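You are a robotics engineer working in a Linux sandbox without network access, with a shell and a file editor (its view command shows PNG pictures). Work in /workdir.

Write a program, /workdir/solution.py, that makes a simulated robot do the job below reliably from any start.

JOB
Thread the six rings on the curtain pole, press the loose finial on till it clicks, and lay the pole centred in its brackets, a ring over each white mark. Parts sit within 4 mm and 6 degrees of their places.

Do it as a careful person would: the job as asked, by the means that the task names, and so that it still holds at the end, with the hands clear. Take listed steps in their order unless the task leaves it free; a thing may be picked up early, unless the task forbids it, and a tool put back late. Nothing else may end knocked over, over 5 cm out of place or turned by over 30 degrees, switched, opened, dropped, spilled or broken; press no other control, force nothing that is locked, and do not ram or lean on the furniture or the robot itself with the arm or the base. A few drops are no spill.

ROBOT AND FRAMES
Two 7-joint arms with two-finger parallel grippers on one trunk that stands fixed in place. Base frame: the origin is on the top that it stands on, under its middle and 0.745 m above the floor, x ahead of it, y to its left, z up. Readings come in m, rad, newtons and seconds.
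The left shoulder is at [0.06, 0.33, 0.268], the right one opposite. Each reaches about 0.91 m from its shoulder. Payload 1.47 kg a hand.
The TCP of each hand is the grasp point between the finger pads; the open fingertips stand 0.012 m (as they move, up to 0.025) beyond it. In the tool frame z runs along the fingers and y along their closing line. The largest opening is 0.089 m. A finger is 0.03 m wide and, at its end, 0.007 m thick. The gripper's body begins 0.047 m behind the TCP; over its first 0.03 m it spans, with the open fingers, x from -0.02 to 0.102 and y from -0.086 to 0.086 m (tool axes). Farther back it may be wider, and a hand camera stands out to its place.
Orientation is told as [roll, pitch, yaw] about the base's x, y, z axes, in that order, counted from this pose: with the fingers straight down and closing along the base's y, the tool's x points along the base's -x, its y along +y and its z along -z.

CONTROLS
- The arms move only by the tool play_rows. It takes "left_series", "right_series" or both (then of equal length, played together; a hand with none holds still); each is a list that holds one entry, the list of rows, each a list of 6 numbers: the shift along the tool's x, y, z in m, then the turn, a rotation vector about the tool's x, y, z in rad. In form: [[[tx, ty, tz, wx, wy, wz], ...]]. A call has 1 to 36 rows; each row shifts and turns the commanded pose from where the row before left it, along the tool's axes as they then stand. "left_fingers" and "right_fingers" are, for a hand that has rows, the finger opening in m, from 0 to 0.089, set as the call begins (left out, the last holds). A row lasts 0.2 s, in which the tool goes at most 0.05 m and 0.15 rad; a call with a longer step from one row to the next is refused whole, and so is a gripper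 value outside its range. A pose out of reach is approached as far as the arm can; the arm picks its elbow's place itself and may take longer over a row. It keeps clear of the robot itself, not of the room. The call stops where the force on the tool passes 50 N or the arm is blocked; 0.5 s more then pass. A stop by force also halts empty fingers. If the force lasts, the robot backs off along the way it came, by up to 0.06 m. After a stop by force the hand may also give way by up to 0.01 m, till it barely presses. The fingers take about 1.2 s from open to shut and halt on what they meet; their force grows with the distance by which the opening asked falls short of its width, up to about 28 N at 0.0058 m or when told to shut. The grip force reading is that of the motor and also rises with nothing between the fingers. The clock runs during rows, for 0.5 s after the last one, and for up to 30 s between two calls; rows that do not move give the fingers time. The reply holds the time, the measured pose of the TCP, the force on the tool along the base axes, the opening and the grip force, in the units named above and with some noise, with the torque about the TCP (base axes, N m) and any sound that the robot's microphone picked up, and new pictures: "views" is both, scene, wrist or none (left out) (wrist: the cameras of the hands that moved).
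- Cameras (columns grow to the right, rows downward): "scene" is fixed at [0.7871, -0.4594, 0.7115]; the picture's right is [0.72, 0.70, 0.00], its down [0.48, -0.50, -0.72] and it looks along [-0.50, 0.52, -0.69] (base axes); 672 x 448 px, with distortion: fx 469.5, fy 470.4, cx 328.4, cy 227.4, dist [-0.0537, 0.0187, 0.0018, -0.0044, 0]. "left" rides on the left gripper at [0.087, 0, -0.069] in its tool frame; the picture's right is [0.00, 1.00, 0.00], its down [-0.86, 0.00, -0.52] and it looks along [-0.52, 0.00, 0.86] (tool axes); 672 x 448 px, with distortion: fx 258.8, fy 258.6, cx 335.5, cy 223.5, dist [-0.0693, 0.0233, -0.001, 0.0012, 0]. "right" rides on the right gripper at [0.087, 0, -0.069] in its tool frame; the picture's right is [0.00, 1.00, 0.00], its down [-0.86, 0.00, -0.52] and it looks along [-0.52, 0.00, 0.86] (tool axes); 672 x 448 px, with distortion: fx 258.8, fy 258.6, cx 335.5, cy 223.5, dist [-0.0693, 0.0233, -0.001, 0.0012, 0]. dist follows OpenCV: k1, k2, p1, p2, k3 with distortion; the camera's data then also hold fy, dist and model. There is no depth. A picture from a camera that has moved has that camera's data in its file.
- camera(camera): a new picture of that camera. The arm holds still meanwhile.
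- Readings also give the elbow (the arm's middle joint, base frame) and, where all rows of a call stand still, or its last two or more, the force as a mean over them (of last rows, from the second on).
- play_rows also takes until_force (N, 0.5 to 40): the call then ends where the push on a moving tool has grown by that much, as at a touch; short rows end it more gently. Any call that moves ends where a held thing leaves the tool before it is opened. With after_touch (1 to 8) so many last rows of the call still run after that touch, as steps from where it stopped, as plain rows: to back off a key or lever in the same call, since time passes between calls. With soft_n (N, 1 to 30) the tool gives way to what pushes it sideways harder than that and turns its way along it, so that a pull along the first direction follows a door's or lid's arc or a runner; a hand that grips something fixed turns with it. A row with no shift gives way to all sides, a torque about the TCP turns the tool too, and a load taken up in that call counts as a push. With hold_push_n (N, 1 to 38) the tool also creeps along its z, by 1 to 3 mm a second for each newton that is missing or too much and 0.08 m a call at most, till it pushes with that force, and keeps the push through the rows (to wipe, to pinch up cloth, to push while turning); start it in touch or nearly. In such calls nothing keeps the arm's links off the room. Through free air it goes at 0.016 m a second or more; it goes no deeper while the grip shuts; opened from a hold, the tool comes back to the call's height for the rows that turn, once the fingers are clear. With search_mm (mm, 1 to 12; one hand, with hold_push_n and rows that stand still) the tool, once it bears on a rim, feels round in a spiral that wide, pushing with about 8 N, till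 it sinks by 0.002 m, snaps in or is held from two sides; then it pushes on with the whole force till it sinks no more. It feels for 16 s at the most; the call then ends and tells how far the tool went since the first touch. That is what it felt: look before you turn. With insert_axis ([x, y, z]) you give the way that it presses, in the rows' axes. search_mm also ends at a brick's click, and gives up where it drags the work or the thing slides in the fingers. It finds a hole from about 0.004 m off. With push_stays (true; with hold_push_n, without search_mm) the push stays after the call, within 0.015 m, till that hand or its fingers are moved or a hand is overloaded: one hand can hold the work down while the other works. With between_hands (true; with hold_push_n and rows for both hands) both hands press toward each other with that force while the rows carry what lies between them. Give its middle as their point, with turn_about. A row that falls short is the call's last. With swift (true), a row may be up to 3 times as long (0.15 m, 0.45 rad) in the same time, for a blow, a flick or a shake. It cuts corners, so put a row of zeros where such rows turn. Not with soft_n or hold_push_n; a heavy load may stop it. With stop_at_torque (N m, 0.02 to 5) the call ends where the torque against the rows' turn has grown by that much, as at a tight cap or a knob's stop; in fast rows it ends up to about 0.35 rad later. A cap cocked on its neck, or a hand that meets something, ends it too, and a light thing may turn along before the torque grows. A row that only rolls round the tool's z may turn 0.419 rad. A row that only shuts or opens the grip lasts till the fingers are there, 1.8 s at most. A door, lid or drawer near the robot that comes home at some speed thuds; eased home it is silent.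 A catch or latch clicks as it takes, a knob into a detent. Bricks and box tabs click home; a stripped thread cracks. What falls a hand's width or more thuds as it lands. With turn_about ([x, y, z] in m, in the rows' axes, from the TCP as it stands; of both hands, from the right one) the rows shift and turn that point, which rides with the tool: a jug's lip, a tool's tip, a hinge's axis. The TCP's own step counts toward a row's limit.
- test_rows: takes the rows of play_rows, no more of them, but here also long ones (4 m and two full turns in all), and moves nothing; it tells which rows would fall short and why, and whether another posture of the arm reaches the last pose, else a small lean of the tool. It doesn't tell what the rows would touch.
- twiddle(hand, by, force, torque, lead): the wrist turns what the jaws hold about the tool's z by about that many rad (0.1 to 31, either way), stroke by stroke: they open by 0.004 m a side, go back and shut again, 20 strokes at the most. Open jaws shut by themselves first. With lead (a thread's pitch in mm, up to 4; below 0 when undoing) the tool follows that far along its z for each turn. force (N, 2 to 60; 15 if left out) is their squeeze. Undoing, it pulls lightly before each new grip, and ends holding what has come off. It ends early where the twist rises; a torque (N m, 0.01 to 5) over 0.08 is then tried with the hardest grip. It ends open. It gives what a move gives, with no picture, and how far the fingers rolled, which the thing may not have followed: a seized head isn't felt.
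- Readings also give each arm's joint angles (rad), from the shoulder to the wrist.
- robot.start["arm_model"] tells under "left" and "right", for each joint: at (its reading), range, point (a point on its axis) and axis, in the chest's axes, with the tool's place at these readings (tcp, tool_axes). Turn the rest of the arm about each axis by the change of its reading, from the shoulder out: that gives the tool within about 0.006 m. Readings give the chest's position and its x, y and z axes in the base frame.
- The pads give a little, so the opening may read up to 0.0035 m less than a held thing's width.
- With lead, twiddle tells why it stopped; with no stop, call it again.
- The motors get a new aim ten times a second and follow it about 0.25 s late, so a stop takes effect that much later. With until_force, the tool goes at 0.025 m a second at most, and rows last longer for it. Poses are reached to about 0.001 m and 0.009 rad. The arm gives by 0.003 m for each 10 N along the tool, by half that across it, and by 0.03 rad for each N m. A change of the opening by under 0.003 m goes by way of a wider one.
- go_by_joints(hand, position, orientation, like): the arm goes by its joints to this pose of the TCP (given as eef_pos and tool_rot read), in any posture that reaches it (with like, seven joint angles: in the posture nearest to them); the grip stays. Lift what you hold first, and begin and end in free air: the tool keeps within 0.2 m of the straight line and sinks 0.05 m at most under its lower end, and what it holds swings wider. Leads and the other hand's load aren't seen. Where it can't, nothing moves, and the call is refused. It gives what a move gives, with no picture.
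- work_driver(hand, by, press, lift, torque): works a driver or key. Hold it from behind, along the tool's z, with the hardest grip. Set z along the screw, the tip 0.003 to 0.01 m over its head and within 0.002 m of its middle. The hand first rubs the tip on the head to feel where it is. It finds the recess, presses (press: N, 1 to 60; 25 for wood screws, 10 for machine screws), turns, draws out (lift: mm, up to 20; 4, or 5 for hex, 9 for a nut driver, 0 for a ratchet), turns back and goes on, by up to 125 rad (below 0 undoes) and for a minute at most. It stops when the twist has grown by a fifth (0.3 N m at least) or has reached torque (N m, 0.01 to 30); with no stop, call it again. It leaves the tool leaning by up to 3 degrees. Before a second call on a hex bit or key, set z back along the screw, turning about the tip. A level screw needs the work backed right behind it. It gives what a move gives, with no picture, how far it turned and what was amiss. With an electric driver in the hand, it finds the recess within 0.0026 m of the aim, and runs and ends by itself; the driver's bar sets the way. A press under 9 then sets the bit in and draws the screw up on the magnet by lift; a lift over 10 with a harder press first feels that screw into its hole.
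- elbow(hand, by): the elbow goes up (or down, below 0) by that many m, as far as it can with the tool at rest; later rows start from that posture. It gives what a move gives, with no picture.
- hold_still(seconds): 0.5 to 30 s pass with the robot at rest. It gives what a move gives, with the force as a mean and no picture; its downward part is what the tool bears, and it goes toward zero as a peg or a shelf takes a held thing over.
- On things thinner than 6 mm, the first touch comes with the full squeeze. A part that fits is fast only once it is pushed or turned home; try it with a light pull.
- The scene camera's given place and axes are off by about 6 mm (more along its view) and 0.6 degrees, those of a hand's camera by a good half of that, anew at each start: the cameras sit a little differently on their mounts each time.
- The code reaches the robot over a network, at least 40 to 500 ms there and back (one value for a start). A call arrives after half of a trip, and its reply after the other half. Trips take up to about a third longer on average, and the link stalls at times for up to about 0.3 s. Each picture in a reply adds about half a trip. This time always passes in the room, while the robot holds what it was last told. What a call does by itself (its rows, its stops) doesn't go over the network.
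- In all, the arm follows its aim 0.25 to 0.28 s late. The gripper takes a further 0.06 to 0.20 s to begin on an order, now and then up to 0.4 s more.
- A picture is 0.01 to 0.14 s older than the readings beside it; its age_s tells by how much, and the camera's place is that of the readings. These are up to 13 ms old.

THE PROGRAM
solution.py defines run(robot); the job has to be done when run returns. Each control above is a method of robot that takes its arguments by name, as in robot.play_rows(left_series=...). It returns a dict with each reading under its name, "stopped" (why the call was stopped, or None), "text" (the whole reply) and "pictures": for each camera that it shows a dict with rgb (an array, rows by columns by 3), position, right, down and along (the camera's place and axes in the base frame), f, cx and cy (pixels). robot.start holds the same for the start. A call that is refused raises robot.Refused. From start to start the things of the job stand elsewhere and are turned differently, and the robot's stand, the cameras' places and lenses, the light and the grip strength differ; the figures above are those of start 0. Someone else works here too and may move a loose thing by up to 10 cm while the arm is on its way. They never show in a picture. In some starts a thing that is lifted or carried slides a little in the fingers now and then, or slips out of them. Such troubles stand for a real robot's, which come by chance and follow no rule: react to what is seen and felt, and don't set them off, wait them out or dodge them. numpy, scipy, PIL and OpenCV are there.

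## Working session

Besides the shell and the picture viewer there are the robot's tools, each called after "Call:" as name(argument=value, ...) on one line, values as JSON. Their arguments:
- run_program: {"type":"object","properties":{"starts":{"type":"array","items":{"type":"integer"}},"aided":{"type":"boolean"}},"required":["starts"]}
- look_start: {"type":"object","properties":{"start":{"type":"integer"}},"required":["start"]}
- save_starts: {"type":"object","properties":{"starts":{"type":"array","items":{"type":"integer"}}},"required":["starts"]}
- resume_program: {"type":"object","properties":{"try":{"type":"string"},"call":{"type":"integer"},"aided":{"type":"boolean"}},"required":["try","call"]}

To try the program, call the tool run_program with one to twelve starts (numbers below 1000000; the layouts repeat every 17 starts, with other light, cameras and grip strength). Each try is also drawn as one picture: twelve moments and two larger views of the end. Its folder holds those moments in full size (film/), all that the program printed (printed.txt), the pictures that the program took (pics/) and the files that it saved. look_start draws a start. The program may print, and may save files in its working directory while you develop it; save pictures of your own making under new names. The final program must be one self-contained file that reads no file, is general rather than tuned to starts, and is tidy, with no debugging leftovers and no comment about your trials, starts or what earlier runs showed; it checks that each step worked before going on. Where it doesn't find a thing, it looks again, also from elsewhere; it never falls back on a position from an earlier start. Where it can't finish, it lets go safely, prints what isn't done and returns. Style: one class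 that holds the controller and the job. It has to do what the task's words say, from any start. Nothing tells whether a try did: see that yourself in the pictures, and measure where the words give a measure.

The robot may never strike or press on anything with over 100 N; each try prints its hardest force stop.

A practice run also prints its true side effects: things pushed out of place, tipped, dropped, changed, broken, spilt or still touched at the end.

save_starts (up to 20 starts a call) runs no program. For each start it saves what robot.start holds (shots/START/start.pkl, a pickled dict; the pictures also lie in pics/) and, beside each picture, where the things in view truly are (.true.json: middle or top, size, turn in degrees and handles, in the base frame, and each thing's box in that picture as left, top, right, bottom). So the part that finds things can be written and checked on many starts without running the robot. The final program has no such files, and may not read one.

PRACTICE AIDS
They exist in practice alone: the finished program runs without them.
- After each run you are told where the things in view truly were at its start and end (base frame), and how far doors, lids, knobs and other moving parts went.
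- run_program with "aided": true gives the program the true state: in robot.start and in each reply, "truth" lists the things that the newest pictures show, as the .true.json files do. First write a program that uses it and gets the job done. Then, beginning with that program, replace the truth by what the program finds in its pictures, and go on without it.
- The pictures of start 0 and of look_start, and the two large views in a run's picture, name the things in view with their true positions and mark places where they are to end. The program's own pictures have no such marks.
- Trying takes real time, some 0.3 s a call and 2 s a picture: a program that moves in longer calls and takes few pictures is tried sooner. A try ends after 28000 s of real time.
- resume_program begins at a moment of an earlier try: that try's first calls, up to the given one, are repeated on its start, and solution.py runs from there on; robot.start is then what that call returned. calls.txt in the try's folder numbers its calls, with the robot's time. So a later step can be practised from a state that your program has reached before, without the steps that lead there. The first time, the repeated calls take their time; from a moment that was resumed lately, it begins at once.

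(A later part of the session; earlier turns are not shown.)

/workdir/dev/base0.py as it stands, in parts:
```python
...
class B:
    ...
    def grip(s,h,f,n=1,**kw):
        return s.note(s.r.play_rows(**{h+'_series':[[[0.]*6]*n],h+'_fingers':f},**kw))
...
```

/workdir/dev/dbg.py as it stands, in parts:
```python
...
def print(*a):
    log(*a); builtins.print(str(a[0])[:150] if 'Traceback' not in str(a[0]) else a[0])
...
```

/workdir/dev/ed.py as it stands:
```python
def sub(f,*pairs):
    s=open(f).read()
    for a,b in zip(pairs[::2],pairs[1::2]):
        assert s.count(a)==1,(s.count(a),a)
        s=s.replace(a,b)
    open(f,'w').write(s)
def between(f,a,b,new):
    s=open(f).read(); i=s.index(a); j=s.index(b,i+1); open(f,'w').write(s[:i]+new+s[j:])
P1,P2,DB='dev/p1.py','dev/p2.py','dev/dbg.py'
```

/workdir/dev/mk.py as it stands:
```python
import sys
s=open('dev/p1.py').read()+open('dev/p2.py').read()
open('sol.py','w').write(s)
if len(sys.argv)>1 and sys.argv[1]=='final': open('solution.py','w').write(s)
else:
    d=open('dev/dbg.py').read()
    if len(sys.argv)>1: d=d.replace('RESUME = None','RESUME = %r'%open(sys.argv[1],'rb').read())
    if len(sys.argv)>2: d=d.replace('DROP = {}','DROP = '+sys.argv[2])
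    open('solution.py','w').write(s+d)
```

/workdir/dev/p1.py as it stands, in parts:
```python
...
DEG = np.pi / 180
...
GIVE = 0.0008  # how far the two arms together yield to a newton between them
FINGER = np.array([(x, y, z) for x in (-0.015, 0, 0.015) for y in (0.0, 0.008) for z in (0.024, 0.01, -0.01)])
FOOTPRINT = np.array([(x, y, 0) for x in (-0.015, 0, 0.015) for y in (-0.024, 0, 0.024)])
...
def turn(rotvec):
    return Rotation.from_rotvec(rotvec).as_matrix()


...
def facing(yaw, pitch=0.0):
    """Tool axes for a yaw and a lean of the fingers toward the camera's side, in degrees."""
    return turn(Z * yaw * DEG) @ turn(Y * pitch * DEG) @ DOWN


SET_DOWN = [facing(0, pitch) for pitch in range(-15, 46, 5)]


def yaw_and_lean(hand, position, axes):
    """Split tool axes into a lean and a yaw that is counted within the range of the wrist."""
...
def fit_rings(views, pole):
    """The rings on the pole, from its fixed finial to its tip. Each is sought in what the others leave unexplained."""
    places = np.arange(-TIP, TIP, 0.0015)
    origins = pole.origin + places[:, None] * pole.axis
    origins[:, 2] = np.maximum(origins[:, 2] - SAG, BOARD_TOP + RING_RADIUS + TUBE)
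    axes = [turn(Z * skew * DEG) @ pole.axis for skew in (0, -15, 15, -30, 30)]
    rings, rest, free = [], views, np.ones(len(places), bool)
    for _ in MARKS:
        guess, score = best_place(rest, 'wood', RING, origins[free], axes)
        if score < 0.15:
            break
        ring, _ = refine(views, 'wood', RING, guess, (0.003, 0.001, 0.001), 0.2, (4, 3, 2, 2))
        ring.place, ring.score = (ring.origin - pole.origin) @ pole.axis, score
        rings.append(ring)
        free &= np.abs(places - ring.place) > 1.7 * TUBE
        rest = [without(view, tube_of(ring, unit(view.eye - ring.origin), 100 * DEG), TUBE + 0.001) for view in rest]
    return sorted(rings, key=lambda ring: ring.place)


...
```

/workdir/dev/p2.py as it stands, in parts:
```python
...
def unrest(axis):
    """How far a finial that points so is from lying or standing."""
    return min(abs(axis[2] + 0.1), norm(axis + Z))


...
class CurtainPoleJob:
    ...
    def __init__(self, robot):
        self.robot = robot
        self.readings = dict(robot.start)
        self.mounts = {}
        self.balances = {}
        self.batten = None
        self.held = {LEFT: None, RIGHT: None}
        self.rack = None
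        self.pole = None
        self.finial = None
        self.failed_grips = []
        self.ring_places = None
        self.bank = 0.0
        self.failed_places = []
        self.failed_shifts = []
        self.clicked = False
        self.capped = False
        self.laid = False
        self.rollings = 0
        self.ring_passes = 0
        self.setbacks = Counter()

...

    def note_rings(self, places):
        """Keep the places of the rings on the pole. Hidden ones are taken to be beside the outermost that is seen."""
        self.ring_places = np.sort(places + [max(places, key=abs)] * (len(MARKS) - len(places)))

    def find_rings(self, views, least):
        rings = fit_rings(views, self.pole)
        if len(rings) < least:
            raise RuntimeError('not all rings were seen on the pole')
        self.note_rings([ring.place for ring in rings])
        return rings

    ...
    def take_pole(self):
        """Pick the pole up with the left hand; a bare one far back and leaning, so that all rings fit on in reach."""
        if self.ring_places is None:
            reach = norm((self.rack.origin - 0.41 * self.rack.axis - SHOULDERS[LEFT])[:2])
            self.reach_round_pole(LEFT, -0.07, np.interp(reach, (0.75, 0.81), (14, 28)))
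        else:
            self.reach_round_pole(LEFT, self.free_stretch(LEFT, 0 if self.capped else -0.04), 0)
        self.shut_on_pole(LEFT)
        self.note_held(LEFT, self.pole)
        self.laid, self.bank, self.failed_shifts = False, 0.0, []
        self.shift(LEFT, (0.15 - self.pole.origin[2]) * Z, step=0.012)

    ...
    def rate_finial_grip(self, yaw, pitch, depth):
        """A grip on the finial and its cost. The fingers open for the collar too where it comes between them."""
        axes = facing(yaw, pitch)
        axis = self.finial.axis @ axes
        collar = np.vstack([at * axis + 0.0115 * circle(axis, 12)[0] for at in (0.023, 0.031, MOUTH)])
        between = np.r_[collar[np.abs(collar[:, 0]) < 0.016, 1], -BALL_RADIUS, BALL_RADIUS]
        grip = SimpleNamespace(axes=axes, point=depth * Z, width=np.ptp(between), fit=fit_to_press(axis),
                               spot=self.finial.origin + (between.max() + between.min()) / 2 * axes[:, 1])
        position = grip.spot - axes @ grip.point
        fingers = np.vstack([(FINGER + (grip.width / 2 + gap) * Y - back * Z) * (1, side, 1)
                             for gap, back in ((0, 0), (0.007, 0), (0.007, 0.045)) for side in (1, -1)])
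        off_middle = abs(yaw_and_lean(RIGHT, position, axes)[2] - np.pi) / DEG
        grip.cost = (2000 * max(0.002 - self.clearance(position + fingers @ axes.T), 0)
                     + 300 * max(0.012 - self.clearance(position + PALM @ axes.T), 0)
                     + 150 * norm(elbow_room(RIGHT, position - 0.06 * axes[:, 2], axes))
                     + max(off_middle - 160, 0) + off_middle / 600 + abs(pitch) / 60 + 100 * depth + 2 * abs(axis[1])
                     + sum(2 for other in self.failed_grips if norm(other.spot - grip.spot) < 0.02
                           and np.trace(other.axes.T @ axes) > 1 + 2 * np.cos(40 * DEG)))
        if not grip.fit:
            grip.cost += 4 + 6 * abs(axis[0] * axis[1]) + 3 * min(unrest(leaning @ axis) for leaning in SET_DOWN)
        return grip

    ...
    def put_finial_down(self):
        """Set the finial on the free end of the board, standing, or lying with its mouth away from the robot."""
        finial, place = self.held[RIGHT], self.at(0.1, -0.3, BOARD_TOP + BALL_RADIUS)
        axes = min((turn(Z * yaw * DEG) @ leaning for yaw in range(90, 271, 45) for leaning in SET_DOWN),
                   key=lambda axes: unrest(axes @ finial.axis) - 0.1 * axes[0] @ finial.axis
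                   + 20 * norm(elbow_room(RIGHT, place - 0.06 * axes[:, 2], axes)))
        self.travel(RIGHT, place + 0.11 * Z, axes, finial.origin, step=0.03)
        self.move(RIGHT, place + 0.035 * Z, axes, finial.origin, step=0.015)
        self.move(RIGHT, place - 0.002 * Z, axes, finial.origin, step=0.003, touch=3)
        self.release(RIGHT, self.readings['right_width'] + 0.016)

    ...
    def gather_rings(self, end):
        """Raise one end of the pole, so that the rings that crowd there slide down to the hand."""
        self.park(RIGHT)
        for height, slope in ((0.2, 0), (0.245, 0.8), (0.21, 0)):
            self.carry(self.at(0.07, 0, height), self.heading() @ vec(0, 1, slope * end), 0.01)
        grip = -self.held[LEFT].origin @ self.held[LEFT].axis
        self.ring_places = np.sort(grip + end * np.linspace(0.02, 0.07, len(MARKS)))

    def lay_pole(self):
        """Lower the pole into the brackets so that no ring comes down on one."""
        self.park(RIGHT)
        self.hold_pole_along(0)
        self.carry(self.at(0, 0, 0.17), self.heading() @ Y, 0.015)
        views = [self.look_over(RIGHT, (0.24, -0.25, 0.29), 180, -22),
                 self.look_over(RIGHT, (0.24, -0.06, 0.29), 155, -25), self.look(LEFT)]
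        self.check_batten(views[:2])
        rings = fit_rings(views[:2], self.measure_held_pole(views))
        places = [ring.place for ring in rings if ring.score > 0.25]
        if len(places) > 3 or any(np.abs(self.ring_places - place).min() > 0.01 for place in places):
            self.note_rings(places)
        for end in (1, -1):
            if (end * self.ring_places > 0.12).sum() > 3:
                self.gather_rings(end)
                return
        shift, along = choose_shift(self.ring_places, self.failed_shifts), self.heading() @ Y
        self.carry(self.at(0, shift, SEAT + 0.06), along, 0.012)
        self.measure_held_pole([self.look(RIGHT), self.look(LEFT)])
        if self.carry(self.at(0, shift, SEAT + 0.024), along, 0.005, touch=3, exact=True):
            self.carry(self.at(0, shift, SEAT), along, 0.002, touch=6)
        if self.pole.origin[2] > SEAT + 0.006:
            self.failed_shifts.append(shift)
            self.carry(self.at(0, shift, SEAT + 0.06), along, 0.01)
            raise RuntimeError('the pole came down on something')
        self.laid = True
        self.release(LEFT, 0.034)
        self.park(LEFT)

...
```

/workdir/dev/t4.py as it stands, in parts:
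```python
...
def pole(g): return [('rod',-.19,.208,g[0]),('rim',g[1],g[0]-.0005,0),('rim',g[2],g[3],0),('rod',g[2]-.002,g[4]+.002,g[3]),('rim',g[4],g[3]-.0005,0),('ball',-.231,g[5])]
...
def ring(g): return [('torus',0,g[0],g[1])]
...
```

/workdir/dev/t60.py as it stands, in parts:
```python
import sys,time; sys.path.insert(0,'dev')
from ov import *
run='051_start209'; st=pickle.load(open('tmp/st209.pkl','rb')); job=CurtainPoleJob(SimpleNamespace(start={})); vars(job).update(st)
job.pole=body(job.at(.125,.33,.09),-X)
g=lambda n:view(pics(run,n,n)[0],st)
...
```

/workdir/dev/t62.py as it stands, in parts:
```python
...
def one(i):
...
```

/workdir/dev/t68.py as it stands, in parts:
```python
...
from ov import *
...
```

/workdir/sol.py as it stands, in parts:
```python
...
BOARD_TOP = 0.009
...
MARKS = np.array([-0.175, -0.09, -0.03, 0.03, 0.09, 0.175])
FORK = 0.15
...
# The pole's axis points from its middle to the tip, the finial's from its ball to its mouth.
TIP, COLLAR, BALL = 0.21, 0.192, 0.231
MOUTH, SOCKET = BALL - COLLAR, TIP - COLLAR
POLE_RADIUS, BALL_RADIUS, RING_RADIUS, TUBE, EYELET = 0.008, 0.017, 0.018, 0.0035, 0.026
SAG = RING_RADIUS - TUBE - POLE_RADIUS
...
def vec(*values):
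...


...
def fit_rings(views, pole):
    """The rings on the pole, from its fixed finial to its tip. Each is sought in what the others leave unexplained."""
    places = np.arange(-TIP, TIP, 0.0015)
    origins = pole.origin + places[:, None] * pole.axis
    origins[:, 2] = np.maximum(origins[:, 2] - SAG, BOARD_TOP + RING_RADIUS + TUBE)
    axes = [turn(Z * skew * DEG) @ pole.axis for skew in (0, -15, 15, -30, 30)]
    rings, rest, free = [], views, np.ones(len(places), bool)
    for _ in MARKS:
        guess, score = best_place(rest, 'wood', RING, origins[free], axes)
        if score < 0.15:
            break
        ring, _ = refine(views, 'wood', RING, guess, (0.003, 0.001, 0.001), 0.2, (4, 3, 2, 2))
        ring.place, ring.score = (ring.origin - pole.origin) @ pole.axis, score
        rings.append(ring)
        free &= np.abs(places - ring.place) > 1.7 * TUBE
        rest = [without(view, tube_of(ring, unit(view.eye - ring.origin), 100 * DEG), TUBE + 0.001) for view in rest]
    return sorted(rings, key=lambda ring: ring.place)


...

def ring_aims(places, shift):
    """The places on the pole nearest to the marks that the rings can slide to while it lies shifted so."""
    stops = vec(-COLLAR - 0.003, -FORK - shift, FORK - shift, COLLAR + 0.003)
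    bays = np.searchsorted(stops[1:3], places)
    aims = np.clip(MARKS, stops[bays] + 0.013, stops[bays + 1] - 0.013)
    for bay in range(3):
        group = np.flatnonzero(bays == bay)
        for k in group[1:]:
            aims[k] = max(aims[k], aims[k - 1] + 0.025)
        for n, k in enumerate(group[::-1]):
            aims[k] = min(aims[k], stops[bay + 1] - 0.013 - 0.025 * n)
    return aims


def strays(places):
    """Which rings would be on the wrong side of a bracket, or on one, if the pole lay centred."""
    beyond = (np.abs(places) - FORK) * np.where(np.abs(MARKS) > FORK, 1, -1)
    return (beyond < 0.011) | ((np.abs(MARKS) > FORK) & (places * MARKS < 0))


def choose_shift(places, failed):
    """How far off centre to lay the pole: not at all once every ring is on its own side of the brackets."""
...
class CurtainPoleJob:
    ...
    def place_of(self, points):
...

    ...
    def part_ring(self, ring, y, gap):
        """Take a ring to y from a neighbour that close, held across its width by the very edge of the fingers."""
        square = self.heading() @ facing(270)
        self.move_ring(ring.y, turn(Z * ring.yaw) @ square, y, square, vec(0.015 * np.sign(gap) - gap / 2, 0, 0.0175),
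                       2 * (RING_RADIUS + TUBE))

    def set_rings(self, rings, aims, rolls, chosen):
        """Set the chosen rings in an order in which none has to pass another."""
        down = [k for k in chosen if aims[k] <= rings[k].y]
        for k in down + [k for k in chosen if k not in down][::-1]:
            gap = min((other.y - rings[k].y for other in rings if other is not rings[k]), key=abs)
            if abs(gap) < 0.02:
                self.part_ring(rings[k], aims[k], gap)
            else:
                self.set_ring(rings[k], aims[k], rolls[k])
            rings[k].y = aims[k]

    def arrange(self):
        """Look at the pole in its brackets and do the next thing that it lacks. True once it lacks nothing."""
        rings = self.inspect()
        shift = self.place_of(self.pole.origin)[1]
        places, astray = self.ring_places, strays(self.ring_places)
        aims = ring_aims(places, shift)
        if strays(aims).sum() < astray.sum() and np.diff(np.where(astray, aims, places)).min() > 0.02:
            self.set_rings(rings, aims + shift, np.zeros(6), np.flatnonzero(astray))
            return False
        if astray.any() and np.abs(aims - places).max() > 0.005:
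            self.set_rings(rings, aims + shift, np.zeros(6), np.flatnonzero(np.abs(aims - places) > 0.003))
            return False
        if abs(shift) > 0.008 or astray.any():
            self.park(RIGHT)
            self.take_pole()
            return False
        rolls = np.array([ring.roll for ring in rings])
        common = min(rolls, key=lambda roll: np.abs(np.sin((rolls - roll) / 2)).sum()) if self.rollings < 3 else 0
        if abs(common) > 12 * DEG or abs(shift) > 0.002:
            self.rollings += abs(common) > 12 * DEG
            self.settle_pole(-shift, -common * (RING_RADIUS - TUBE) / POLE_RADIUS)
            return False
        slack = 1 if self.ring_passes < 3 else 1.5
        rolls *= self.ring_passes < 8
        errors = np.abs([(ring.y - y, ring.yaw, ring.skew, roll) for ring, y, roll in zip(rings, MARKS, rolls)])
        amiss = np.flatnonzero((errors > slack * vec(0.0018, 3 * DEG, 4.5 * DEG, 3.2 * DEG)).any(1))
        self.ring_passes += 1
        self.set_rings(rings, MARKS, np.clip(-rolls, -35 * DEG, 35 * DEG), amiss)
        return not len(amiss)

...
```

View /workdir/tmp/a.png

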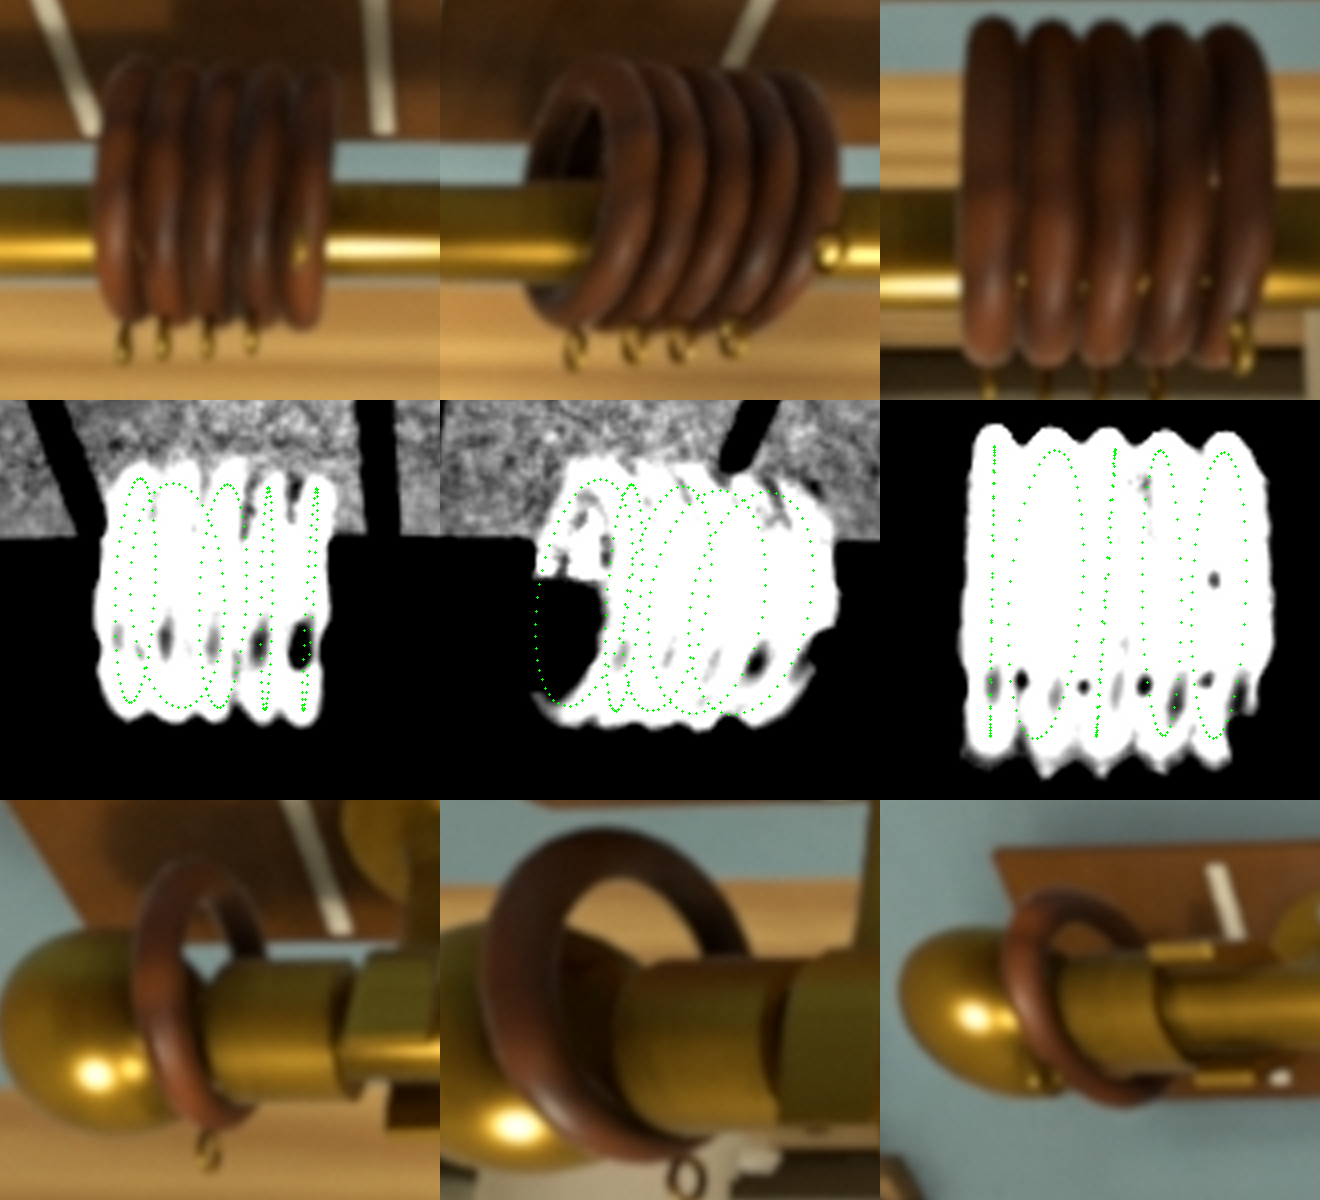

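```bash
cd /workdir && python3 - <<'EOF'
import sys; sys.path.insert(0,'dev')
from ed import *
sub(P1,'''    places = np.arange(-TIP, TIP, 0.0015)
    origins = pole.origin + places[:, None] * pole.axis
    origins[:, 2] = np.maximum(origins[:, 2] - SAG, BOARD_TOP + RING_RADIUS + TUBE)
''','''    places = np.arange(-NECK, NECK, 0.0015)
    origins = pole.origin + places[:, None] * pole.axis
    sags = np.where(np.abs(places) > COLLAR, SAG / 2, SAG)
    origins[:, 2] = np.maximum(origins[:, 2] - sags, BOARD_TOP + RING_RADIUS + TUBE)
''',"TIP, COLLAR, BALL = 0.21, 0.192, 0.231","TIP, COLLAR, NECK, BALL = 0.21, 0.192, 0.222, 0.231")
between(P2 if 'def ring_aims' in open(P2).read() else P1,'def ring_aims','def strays','''def ring_aims(places, shift):
    """The places on the pole nearest to the marks that the rings can slide to while it lies shifted so."""
    forks = vec(-FORK, FORK) - shift
    bays, aims = np.searchsorted(forks, places), MARKS.copy()
    lows, highs = np.r_[0.01 - COLLAR, forks + 0.013], np.r_[forks - 0.013, COLLAR - 0.01]
    for bay in np.unique(bays):
        steps = 0.025 * np.arange((bays == bay).sum())
        overflow = max(lows[bay] + steps[-1] - highs[bay], 0)
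        aims[bays == bay] = np.clip(MARKS[bays == bay], lows[bay] + steps - overflow * (bay == 0),
                                    highs[bay] - steps[::-1] + overflow * (bay == 2))
    return aims


''')
sub(P2,'''            gap = min((other.y - rings[k].y for other in rings if other is not rings[k]), key=abs)
''','''            others = [other.y for other in rings if other is not rings[k]] + [shift - NECK, shift + NECK]
            gap = min((other - rings[k].y for other in others), key=abs)
''','''        down = [k for k in chosen if aims[k] <= rings[k].y]
''','''        shift = self.place_of(self.pole.origin)[1]
        down = [k for k in chosen if aims[k] <= rings[k].y]
''','Take a ring to y from a neighbour that close','Take a ring to y from a ring or ball that close')
EOF
awk 'length>120' dev/p1.py dev/p2.py; python3 dev/mk.py runs/056_start121/state_217.pkl; python3 dev/t68.py; python3 - <<'EOF'
import sys; sys.path.insert(0,'/workdir'); sys.path.insert(0,'/workdir/tmp')
import sol,solution_051 as old,numpy as np
rng=np.random.default_rng(0); bad=0; diff=0
for k in range(300):
    p=np.sort(rng.uniform(-.18,.18,6)); s=rng.uniform(-.032,.032); a,b=sol.ring_aims(p,s),old.ring_aims(p,s)
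    if abs(a-b).max()>1e-9: diff+=1; bad+= not (b[np.flatnonzero(p>.15-s)].min(initial=1)<.15-s+.013)
print(diff,bad)
for p in ([-34.4,7.6,49.6,91.6,133.6,175.6],[-168.4,7,50,94.5,134.1,177.2]):
    p=np.array(p)/1e3; print(sol.choose_shift(p,[]),old.choose_shift(p,[]),sol.ring_aims(p,.031),old.ring_aims(p,.031))
EOF
```

```text
[(np.float64(-80.2), 0.34, 7), (np.float64(-73.0), 0.43, 7), (np.float64(-64.2), 0.34, 10), (np.float64(-52.0), 0.45, 9), (np.float64(181.7), 0.47, -2)] true -81 -73 -66 -59 -52 182
8 0
0.032 0.032 [-0.168 -0.09  -0.03   0.03   0.132  0.175] [-0.168 -0.09  -0.03   0.03   0.132  0.175]
0.0 0.0 [-0.168 -0.09  -0.03   0.03   0.132  0.175] [-0.168 -0.09  -0.03   0.03   0.132  0.175]
```

Call:
resume_program(try="056_start121", call=217, aided=true)

```text
start 121: the program ran to its end; ended at 470 s after 105 calls; force stops 0; side effects: none; picture: runs/058_start121/film.png
truly, at the start (base frame, m): curtain pole middle [0.531, -0.159, 0.037], turned 180.0 degrees; curtain ring middle [0.55, 0.19, 0.034], turned 0.0 degrees; curtain ring middle [0.508, 0.19, 0.034], turned 0.0 degrees; curtain ring middle [0.466, 0.19, 0.034], turned 0.0 degrees; curtain ring middle [0.424, 0.19, 0.034], turned 0.0 degrees; curtain ring middle [0.382, 0.19, 0.034], turned 0.0 degrees; curtain ring middle [0.34, 0.19, 0.034], turned 0.0 degrees; loose finial middle [0.351, -0.498, 0.037], turned 25.0 degrees; curtain batten middle [0.395, -0.14, 0.049], turned 90.0 degrees; blue work board middle [0.445, -0.14, 0.018], turned 90.0 degrees
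truly, at the end (base frame, m): curtain pole middle [0.394, -0.192, 0.075], turned 0.0 degrees; curtain ring middle [0.395, -0.22, 0.071], turned -98.0 degrees; curtain ring middle [0.394, -0.213, 0.071], turned -97.0 degrees; curtain ring middle [0.394, -0.206, 0.071], turned -97.0 degrees; curtain ring middle [0.394, -0.199, 0.071], turned -97.0 degrees; curtain ring middle [0.392, -0.191, 0.071], turned -97.0 degrees; curtain ring middle [0.394, 0.044, 0.072], turned -90.0 degrees; loose finial middle [0.394, 0.047, 0.075], turned 0.0 degrees
Setback: not all rings were seen on the pole.
Setback: not all rings were seen on the pole.
Setback: not all rings were seen on the pole.
Setback: not all rings were seen on the pole.
Setback: not all rings were seen on the pole.
Not done: centring the pole and its rings.
```

```bash
cd /workdir && cp tmp/solution_051.py solution.py; for r in runs/058_*; do echo $r; grep -v "   off \|follow\|held pole" $r/log.txt | cut -c1-150 | head -70; done
```

```text
runs/058_start121
Setback: not all rings were seen on the pole.
Setback: not all rings were seen on the pole.
Setback: not all rings were seen on the pole.
Setback: not all rings were seen on the pole.
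Setback: not all rings were seen on the pole.
Not done: centring the pole and its rings.
```

```bash
cd /workdir && python3 - <<'EOF'
import sys; sys.path.insert(0,'dev')
from ed import *
sub(P1,'''    return sorted(rings, key=lambda ring: ring.place)
''','''    return with_hidden(sorted(rings, key=lambda ring: ring.place))


def with_hidden(rings):
    """The rings that were found and, where some are missing, one in each gap in a pack that has room for just one."""
    for k in range(len(rings) - 1, 0, -1):
        first, second = vars(rings[k - 1]), vars(rings[k])
        if len(rings) < len(MARKS) and 2.8 * TUBE < second['place'] - first['place'] < 4.6 * TUBE:
            rings.insert(k, SimpleNamespace(**{name: (first[name] + second[name]) / 2 for name in first}))
    return rings
''')
EOF
awk 'length>120' dev/p1.py dev/p2.py; python3 dev/mk.py runs/056_start121/state_217.pkl; python3 dev/t68.py
```

```text
[(np.float64(-80.2), 0.34, 7), (np.float64(-73.0), 0.43, 7), (np.float64(-64.2), 0.34, 10), (np.float64(-58.1), 0.4, 10), (np.float64(-52.0), 0.45, 9), (np.float64(181.7), 0.47, -2)] true -81 -73 -66 -59 -52 182
```

Call:
resume_program(try="056_start121", call=217, aided=true)

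```text
start 121: the program ran to its end; ended at 973 s after 444 calls; force stops 0; side effects: none; picture: runs/059_start121/film.png
truly, at the start (base frame, m): curtain pole middle [0.531, -0.159, 0.037], turned 180.0 degrees; curtain ring middle [0.55, 0.19, 0.034], turned 0.0 degrees; curtain ring middle [0.508, 0.19, 0.034], turned 0.0 degrees; curtain ring middle [0.466, 0.19, 0.034], turned 0.0 degrees; curtain ring middle [0.424, 0.19, 0.034], turned 0.0 degrees; curtain ring middle [0.382, 0.19, 0.034], turned 0.0 degrees; curtain ring middle [0.34, 0.19, 0.034], turned 0.0 degrees; loose finial middle [0.351, -0.498, 0.037], turned 25.0 degrees; curtain batten middle [0.395, -0.14, 0.049], turned 90.0 degrees; blue work board middle [0.445, -0.14, 0.018], turned 90.0 degrees
truly, at the end (base frame, m): curtain pole middle [0.395, -0.159, 0.075], turned -180.0 degrees; curtain ring middle [0.396, -0.314, 0.064], turned -90.0 degrees; curtain ring middle [0.396, -0.23, 0.064], turned -89.0 degrees; curtain ring middle [0.396, -0.17, 0.064], turned -90.0 degrees; curtain ring middle [0.395, -0.11, 0.064], turned -91.0 degrees; curtain ring middle [0.395, -0.05, 0.064], turned -89.0 degrees; curtain ring middle [0.394, 0.033, 0.064], turned -88.0 degrees; loose finial middle [0.395, 0.079, 0.075], turned 0.0 degrees
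Done: the pole lies centred in its brackets, with a ring over each mark.
```

```bash
cd /workdir && cp tmp/solution_051.py solution.py; for r in runs/059_*; do echo $r; grep -v "   off \|follow\|held pole" $r/log.txt | cut -c1-150 | head -80; done
```

```text
runs/059_start121
[232 358s] inspect [ 394.8 -139.9    0.6] shift -33.9 err [ 0.8 -0.8  0. ] tilt 90.0/90 yaw 90.0/0.0
    y [-79.8 -74.  -61.9 -56.3 -50.8 183.3] skew [7.5 4.2 7.2 7.8 8.4 3.9] roll [-169.  151.  163.  165.  151.  147.] sc [47, 39, 37, 39, 41, 47]
    T [-80.1 -73.1 -66.1 -59.1 -51.1 183.9] yaw [-98.0, -97.0, -97.0, -97.0, -97.0, -90.0] tilt [168, 151, 157, 157, 150, 150]
[241 375s]     shut right 44.3
[255 396s]     shut right 43.6
[270 419s]     shut right 42.8
[284 441s]     shut right 43.4
[298 463s]     shut right 44.4
[322 490s] inspect [ 394.8 -139.8    0.3] shift -32.6 err [-0.2  0.5  0. ] tilt 90.0/90 yaw 90.0/0.0
    y [-138.3 -110.7  -66.5   -5.3   54.9  164.1] skew [1.6 1.9 6.8 3.6 1.1 3.4] roll [-174.  149.  148.  153.  150.  152.] sc [65, 67, 80, 83, 77, 71
    T [-138.2 -110.2  -66.2   -5.2   54.8  162.8] yaw [-91.0, -93.0, -98.0, -93.0, -90.0, -92.0] tilt [173, 150, 150, 154, 150, 155]
[335 511s] round ('left', np.float64(-0.0029999999999999055), 0)
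[336 512s]     shut left 15.5
[357 543s] lay [ 0.  32.5 76.4] rings [-105.6  -78.   -33.8   27.3   87.5  196.7] [-105.3  -77.5  -33.6   27.2   88.4  194.8]
[372 558s] inspect [ 394.9 -139.8    0.7] shift 31.4 err [-1.1 -0.5  0. ] tilt 90.0/90 yaw 90.0/0.0
    y [-73.  -45.8  -2.1  59.  119.8 227.8] skew [0.4 2.6 7.  2.3 0.9 1.2] roll [-175.  149.  149.  152.  148.  157.] sc [74, 69, 76, 77, 77, 63]
    T [-73.2 -46.2  -2.2  58.8 118.8 227.8] yaw [-90.0, -93.0, -98.0, -93.0, -90.0, -92.0] tilt [173, 150, 150, 154, 150, 155]
[379 571s]     shut right 7.2
[401 594s] inspect [ 394.9 -139.8    0.1] shift 31.5 err [-1.1 -0.3  0. ] tilt 90.0/90 yaw 90.0/0.0
    y [-137.6  -45.6   -2.1   59.   119.5  227.5] skew [1.  2.8 7.9 2.7 1.  1.4] roll [174. 151. 151. 154. 149. 157.] sc [65, 69, 72, 77, 76, 63]
    T [-137.2  -46.2   -2.2   58.8  118.8  227.8] yaw [-90.0, -92.0, -98.0, -93.0, -90.0, -92.0] tilt [180, 150, 150, 154, 150, 155]
[413 616s] round ('left', np.float64(-0.0029999999999999055), 0)
[414 617s]     shut left 14.9
[436 649s] lay [ 0.4 -0.5 75.5] rings [-169.1  -77.1  -33.6   27.5   88.   196. ] [-169.   -78.   -34.    26.5   87.2  195.3]
[451 664s] inspect [ 394.8 -140.    -0.2] shift -0.7 err [-1.2 -0.7 -0. ] tilt 90.0/90 yaw 90.0/0.0
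    y [-169.7  -77.7  -33.6   27.5   88.   196.1] skew [2.1 1.3 8.4 3.2 0.8 1.7] roll [179. 150. 150. 153. 150. 157.] sc [53, 76, 74, 80, 81, 72]
    T [-169.  -78.  -34.   27.   88.  196.] yaw [-90.0, -92.0, -98.0, -93.0, -90.0, -92.0] tilt [180, 150, 150, 153, 150, 156]
[459 678s] round ('right', np.float64(-0.113), 0)
[463 685s]     shut right 15.5
[471 700s]     shut right 15.6
[479 715s]     shut right 15.8
[487 731s]     shut right 15.5
[510 759s] inspect [ 394.7 -139.8   -1. ] shift -0.7 err [-0.3 -0.5  0. ] tilt 90.0/90 yaw 89.9/-180.0
    y [-169.8  -78.9  -38.5   25.    87.5  195.2] skew [2.  1.3 4.7 1.2 0.3 1.2] roll [  1.   1.   0.   3.   1. -49.] sc [59, 72, 69, 79, 80, 71]
    T [-170.2  -79.2  -39.2   24.8   86.8  194.8] yaw [-90.0, -90.0, -95.0, -91.0, -90.0, -90.0] tilt [30, 0, 0, 2, 0, 50]
[517 773s]     shut right 7.4
[531 793s]     shut right 7.2
[546 815s]     shut right 7.3
[560 836s]     shut right 7.3
[574 855s]     shut right 7.5
[588 875s]     shut right 6.5
[610 898s] inspect [ 394.5 -139.8   -0.9] shift -1.3 err [-0.5 -1.1 -0. ] tilt 90.0/90 yaw 89.9/-180.0
    y [-176.2  -90.5  -29.5   30.6   90.8  175.4] skew [2.2 2.5 0.5 0.4 1.5 1.6] roll [ 30.   1.   1.   0.   1. -28.] sc [59, 72, 77, 83, 81, 60]
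    T [-175.2  -90.2  -30.2   29.8   89.8  173.8] yaw [-89.0, -89.0, -90.0, -91.0, -89.0, -89.0] tilt [30, 0, 0, 0, 0, 30]
[618 914s]     shut right 7.1
[634 938s]     shut right 6.7
[656 962s] inspect [ 394.6 -139.9   -1.4] shift -0.7 err [-0.4 -0.6  0. ] tilt 90.0/90 yaw 89.9/-180.0
    y [-175.   -90.5  -29.5   30.6   91.1  174.5] skew [1.6 1.7 0.3 0.2 0.9 1.8] roll [1. 0. 1. 0. 1. 1.] sc [61, 74, 79, 83, 78, 64]
    T [-174.1  -90.1  -30.1   29.9   89.9  172.9] yaw [-90.0, -89.0, -90.0, -91.0, -89.0, -88.0] tilt [0, 0, 0, 0, 0, 0]
Done: the pole lies centred in its brackets, with a ring over each mark.
```

```bash
cd /workdir && python3 - <<'EOF'
import sys; sys.path.insert(0,'dev')
from ed import *
between(P2,'    def note_rings','    def find_rings','''    def note_rings(self, places):
        """Keep the rings' places on the pole. Hidden ones are where they were, or else beside the outermost one."""
        hidden = [old for old in self.ring_places if min(abs(old - place) for place in places) > 0.01]
        if len(places + hidden) != len(MARKS):
            hidden = [max(places, key=abs)] * (len(MARKS) - len(places))
        self.ring_places = np.sort(places + hidden)

''')
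sub(P2,"        if len(places) > 3 or any(np.abs(self.ring_places - place).min() > 0.01 for place in places):\n","        if places:\n",
"            if (end * self.ring_places > 0.12).sum() > 3:\n","            if (end * self.ring_places > 0.12).sum() > 3 and not self.gathered:\n",
"        self.laid, self.bank, self.failed_shifts = False, 0.0, []\n","        self.laid, self.gathered, self.bank, self.failed_shifts = False, False, 0.0, []\n",
"        self.ring_places = np.sort(grip + end * np.linspace(0.02, 0.07, len(MARKS)))\n","        self.ring_places, self.gathered = np.sort(grip + end * np.linspace(0.02, 0.07, len(MARKS))), True\n",
"        self.laid = False\n        self.rollings","        self.gathered = False\n        self.laid = False\n        self.rollings")
sub(P1,'''SET_DOWN = [facing(0, pitch) for pitch in range(-15, 46, 5)]


''','',"PALM = ","LOW_LEANS = range(-15, 46, 5)  # degrees at which the hand stays clear of the board while it sets something down\nPALM = ")
sub(P2,"            grip.cost += 4 + 6 * abs(axis[0] * axis[1]) + 3 * min(unrest(leaning @ axis) for leaning in SET_DOWN)\n",
"            grip.cost += 4 + 6 * abs(axis[0] * axis[1]) + 3 * min(unrest(facing(0, lean) @ axis) for lean in LOW_LEANS)\n",
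"(turn(Z * yaw * DEG) @ leaning for yaw in range(90, 271, 45) for leaning in SET_DOWN)","(facing(yaw, lean) for yaw in range(90, 271, 45) for lean in LOW_LEANS)")
s=open(P1).read()
l=[x for x in s.split('\n') if x.startswith('LOW_LEANS')][0]+'\n'
s=s.replace(l,''); s=s.replace("FINGER = np.array",l+"FINGER = np.array",1); open(P1,'w').write(s)
EOF
python3 dev/mk.py final; awk 'length>120' solution.py; python3 dev/t60.py; diff tmp/solution_051.py solution.py | grep '^>' | cut -c3- | head -230; cp solution.py tmp/solution_060.py; cp dev/p1.py tmp/p1_060.py; cp dev/p2.py tmp/p2_060.py
```

```text
126 [  46.7 -191.7   24.6] [4.4 3.7 8.2] grip 180 0 [ 0.  0. 10.] 41 False 10.19 camera [ 133.7 -187.9  103.6] 1.1
145 [  46.8 -180.9   25.7] [5.2 2.6 8.1] grip 180 0 [ 0.  0. 10.] 36 False 9.42 camera [ 133.8 -180.   104.7] 1.1
164 [  45.4 -168.2   25.6] [5.3 2.3 8.1] grip 180 0 [ 0.  0. 10.] 35 False 12.39 camera [ 132.4 -167.5  104.6] 1.1
184 [  45.6 -157.    25.3] [5.6 1.6 8.1] grip 180 0 [ 0.  0. 10.] 34 False 11.65 camera [ 132.6 -157.   104.3] 1.1
LOW_LEANS = range(-15, 46, 5)  # degrees at which the hand stays clear of the board while it sets something down
FOOTPRINT = np.array([(x, y, 0) for x in (-0.015, 0, 0.015) for y in (-0.024, 0, 0.024)])
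TIP, COLLAR, NECK, BALL = 0.21, 0.192, 0.222, 0.231
def sphere(count):
    """Unit vectors spread evenly over all directions."""
    z, angle = 1 - (2 * np.arange(count) + 1) / count, np.pi * (3 - np.sqrt(5)) * np.arange(count)
    return np.column_stack([np.sqrt(1 - z * z) * np.cos(angle), np.sqrt(1 - z * z) * np.sin(angle), z])


    ends, slides = FIXED_END + far_end, np.arange(-0.03, 0.0301, 0.001)
    tipped, _ = best_of(best_place(views, 'brass', SHAFT + ends, pivot.origin + tip @ (guess.origin - pivot.origin),
    finds = []
    for start, doubt in ((guess, 0), (tipped, 0.01)):
        line, _ = refine(views, 'brass', SHAFT, start, (1e-5, 0.005, 0.005), 0.05, (10, 6, 3))
        origins = line.origin + slides[:, None] * line.axis
        slid = origins[np.argmax(contrast(views, 'brass', ends, origins, line.axis) - 3 * np.abs(slides))]
        for origin in (line.origin, slid):
            pole, support = refine(views, 'brass', SHAFT + ends, body(origin, line.axis), 0.004, 0.04, (5, 3, 2, 2))
            finds.append((pole, support - doubt - 2 * abs((pole.origin - guess.origin) @ guess.axis)))
    return best_of(finds)
    places = np.arange(-NECK, NECK, 0.0015)
    sags = np.where(np.abs(places) > COLLAR, SAG / 2, SAG)
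    origins[:, 2] = np.maximum(origins[:, 2] - sags, BOARD_TOP + RING_RADIUS + TUBE)
    return with_hidden(sorted(rings, key=lambda ring: ring.place))


def with_hidden(rings):
    """The rings that were found and, where some are missing, one in each gap in a pack that has room for just one."""
    for k in range(len(rings) - 1, 0, -1):
        first, second = vars(rings[k - 1]), vars(rings[k])
        if len(rings) < len(MARKS) and 2.8 * TUBE < second['place'] - first['place'] < 4.6 * TUBE:
            rings.insert(k, SimpleNamespace(**{name: (first[name] + second[name]) / 2 for name in first}))
    return rings
    """Give each ring its roll, which is sought first near the roll that they have in common."""
    for ring, own in zip(rings, scores):
        near = own * (np.cos(ROLLS - common) > np.cos(70 * DEG))
        ring.roll = ROLLS[near.argmax()] if near.max() > 0.25 else ROLLS[own.argmax()] if own.max() > 0.35 else common
    """The finial near a rough place: standing on its mouth, or resting on its ball and pointing anywhere."""
    usual = [-Z] + [unit(way - 0.15 * Z) for way in circle(Z, 60)[0]]
    (finial, fit), (other, other_fit) = (best_place(views, 'brass', FINIAL[1:], ball.origin, axes)
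                                         for axes in (usual, sphere(800)))
    if other_fit > fit + 0.06:
        finial = other
    finial, _ = refine(views, 'brass', FINIAL, finial, 0.002, 1e-5 if finial.axis[2] < -0.99 else 0.1, (4, 2, 2))
    views, grid = [view] + others, np.array([(x, 0, z) for x in range(-4, 5) for z in range(-4, 5)]) * 0.002
    ball, _ = best_place(views, 'brass', BEAD, guess.origin + grid, [Z])
    finial, _ = best_place(views, 'brass', FINIAL, ball.origin + grid[norm(grid) < 0.0045], sphere(1000))
    forks = vec(-FORK, FORK) - shift
    bays, aims = np.searchsorted(forks, places), MARKS.copy()
    lows, highs = np.r_[0.01 - COLLAR, forks + 0.013], np.r_[forks - 0.013, COLLAR - 0.01]
    for bay in np.unique(bays):
        steps = 0.025 * np.arange((bays == bay).sum())
        overflow = max(lows[bay] + steps[-1] - highs[bay], 0)
        aims[bays == bay] = np.clip(MARKS[bays == bay], lows[bay] + steps - overflow * (bay == 0),
                                    highs[bay] - steps[::-1] + overflow * (bay == 2))
def fit_to_press(axis, slack=0.0):
    """Whether a finial that points so in the tool's axes has its mouth in sight and clear of the hand."""
    across, askew, ahead = axis
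    return abs(askew) < 0.45 + slack and -10 * DEG - slack < np.arctan2(across, ahead) < 97 * DEG + slack


def unrest(axis):
    """How far a finial that points so is from lying or standing."""
    return min(abs(axis[2] + 0.1), norm(axis + Z))


        self.failed_grips = []
        self.failed_places = []
        self.gathered = False
            if part and self.readings[hand + '_width'] < 0.6 * min(part.width, 2 * BALL_RADIUS):
    def follow_batten(self, views):
        """Follow the batten, which is loose. False if the pictures don't show its marks where they were."""
        if support > 0.35:
            self.batten = batten
        return support > 0.35

    def check_batten(self, views):
        if not self.follow_batten(views):
    def note_rings(self, places):
        """Keep the rings' places on the pole. Hidden ones are where they were, or else beside the outermost one."""
        hidden = [old for old in self.ring_places if min(abs(old - place) for place in places) > 0.01]
        if len(places + hidden) != len(MARKS):
            hidden = [max(places, key=abs)] * (len(MARKS) - len(places))
        self.ring_places = np.sort(places + hidden)

    def find_rings(self, views, least):
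        if len(rings) < least:
            raise RuntimeError('not all rings were seen on the pole')
        self.note_rings([ring.place for ring in rings])
            views = [self.look_from(RIGHT, guess * (1, 1, 0) + eye, facing(180))
            self.follow_batten(views)
            finial = fit_finial([self.loose_brass(view, 0.002) for view in views], guess)
    def free_stretch(self, hand, balance):
        """The place on the pole near its balance point where the rings and what it lies on leave the fingers room."""
        def merit(place):
            depth = self.grasp_axes(hand, place, 0)[2]
            return (min(np.abs(place - self.ring_places).min(), 0.036) - 0.05 * abs(place - balance)
                    - 0.3 * depth - 10 * max(depth - 0.02, 0)
                    - 0.01 * sum(abs(place - other) < 0.025 for other in self.failed_places))

        return max(np.arange(-0.115, 0.116, 0.002), key=merit)

    def top_under(self, points):
        """The height of what lies under these points."""
        under = np.abs(self.place_of(points)[:, None, :2] - BLOCKS[:, :2]) < BLOCKS[:, 3:5] + 0.002
        return BLOCKS[under.all(-1).any(0), 5].max()
        top = self.top_under(spot + FOOTPRINT @ axes.T)
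        room = (spot[2] - top - 0.002) / np.cos(lean * DEG) - 0.015 * np.tan(lean * DEG)
        self.failed_places.append(place)
        self.failed_places = []
            self.reach_round_pole(LEFT, self.free_stretch(LEFT, 0 if self.capped else -0.04), 0)
        self.laid, self.gathered, self.bank, self.failed_shifts = False, False, 0.0, []
        """A grip on the finial and its cost. The fingers open for the collar too where it comes between them."""
        axis = self.finial.axis @ axes
        collar = np.vstack([at * axis + 0.0115 * circle(axis, 12)[0] for at in (0.023, 0.031, MOUTH)])
        between = np.r_[collar[np.abs(collar[:, 0]) < 0.016, 1], -BALL_RADIUS, BALL_RADIUS]
        grip = SimpleNamespace(axes=axes, point=depth * Z, width=np.ptp(between), fit=fit_to_press(axis),
                               spot=self.finial.origin + (between.max() + between.min()) / 2 * axes[:, 1])
        fingers = np.vstack([(FINGER + (grip.width / 2 + gap) * Y - back * Z) * (1, side, 1)
                             for gap, back in ((0, 0), (0.007, 0), (0.007, 0.045)) for side in (1, -1)])
                     + max(off_middle - 160, 0) + off_middle / 600 + abs(pitch) / 60 + 100 * depth + 2 * abs(axis[1])
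                     + sum(2 for other in self.failed_grips if norm(other.spot - grip.spot) < 0.02
                           and np.trace(other.axes.T @ axes) > 1 + 2 * np.cos(40 * DEG)))
        if not grip.fit:
            grip.cost += 4 + 6 * abs(axis[0] * axis[1]) + 3 * min(unrest(facing(0, lean) @ axis) for lean in LOW_LEANS)
        heading = np.degrees(np.arctan2(*self.finial.axis[1::-1]))
        yaws = np.r_[np.arange(0, 360, 15) + self.batten[2] / DEG, heading + np.arange(0, 360, 90)]
        grip = min((self.rate_finial_grip(yaw, pitch, depth) for yaw in yaws
                    for pitch in range(-45, 46, 5) for depth in (0.01, 0.013, 0.016)), key=lambda grip: grip.cost)
        self.failed_grips.append(grip)
        if not self.move(RIGHT, grip.spot, grip.axes, grip.point + 0.05 * Z, step=0.005, touch=4, exact=True):
            raise RuntimeError('the hand met something on its way to the finial')
        width = self.set_fingers(RIGHT, 0.0)
        if not max(2 * BALL_RADIUS - 0.004, grip.width - 0.012) < width < grip.width + 0.004:
        self.held[RIGHT].origin[1] = -np.sign(self.held[RIGHT].axis[1]) * max(width / 2 - BALL_RADIUS, 0)
        self.failed_grips = []
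        """Set the finial on the free end of the board, standing, or lying with its mouth away from the robot."""
        finial, place = self.held[RIGHT], self.at(0.1, -0.3, BOARD_TOP + BALL_RADIUS)
        axes = min((facing(yaw, lean) for yaw in range(90, 271, 45) for lean in LOW_LEANS),
                   key=lambda axes: unrest(axes @ finial.axis) - 0.1 * axes[0] @ finial.axis
                   + 20 * norm(elbow_room(RIGHT, place - 0.06 * axes[:, 2], axes)))
        self.travel(RIGHT, place + 0.11 * Z, axes, finial.origin, step=0.03)
        self.move(RIGHT, place + 0.035 * Z, axes, finial.origin, step=0.015)
        self.move(RIGHT, place - 0.002 * Z, axes, finial.origin, step=0.003, touch=3)
        self.release(RIGHT, self.readings['right_width'] + 0.016)
        if not fit_to_press(finial.axis, 0.25):
            self.park(LEFT)
            self.put_finial_down()
            raise RuntimeError('the finial had turned in the hand')
    def gather_rings(self, end):
        """Raise one end of the pole, so that the rings that crowd there slide down to the hand."""
        self.park(RIGHT)
        for height, slope in ((0.2, 0), (0.245, 0.8), (0.21, 0)):
            self.carry(self.at(0.07, 0, height), self.heading() @ vec(0, 1, slope * end), 0.01)
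        grip = -self.held[LEFT].origin @ self.held[LEFT].axis
        self.ring_places, self.gathered = np.sort(grip + end * np.linspace(0.02, 0.07, len(MARKS))), True

        if places:
            self.note_rings(places)
        for end in (1, -1):
            if (end * self.ring_places > 0.12).sum() > 3 and not self.gathered:
                self.gather_rings(end)
                return
        rings = self.find_rings(views, len(MARKS))
        spot, upright, depth = self.reach_round_pole(RIGHT, self.free_stretch(RIGHT, 0), 0)
        """Take a ring to y from a ring or ball that close, held across its width by the very edge of the fingers."""
        shift = self.place_of(self.pole.origin)[1]
            others = [other.y for other in rings if other is not rings[k]] + [shift - NECK, shift + NECK]
            gap = min((other - rings[k].y for other in others), key=abs)
        rolls *= self.ring_passes < 8
            self.find_rings(self.find_pole(), 2)
```

```bash
cd /workdir && cmp solution.py tmp/solution_060.py && python3 -c "import ast;ast.parse(open('solution.py').read());print('ok')" && wc -l solution.py && ls runs | tail -5
```

```text
ok
1450 solution.py
055_start121
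056_start121
057_start121
058_start121
059_start121
```

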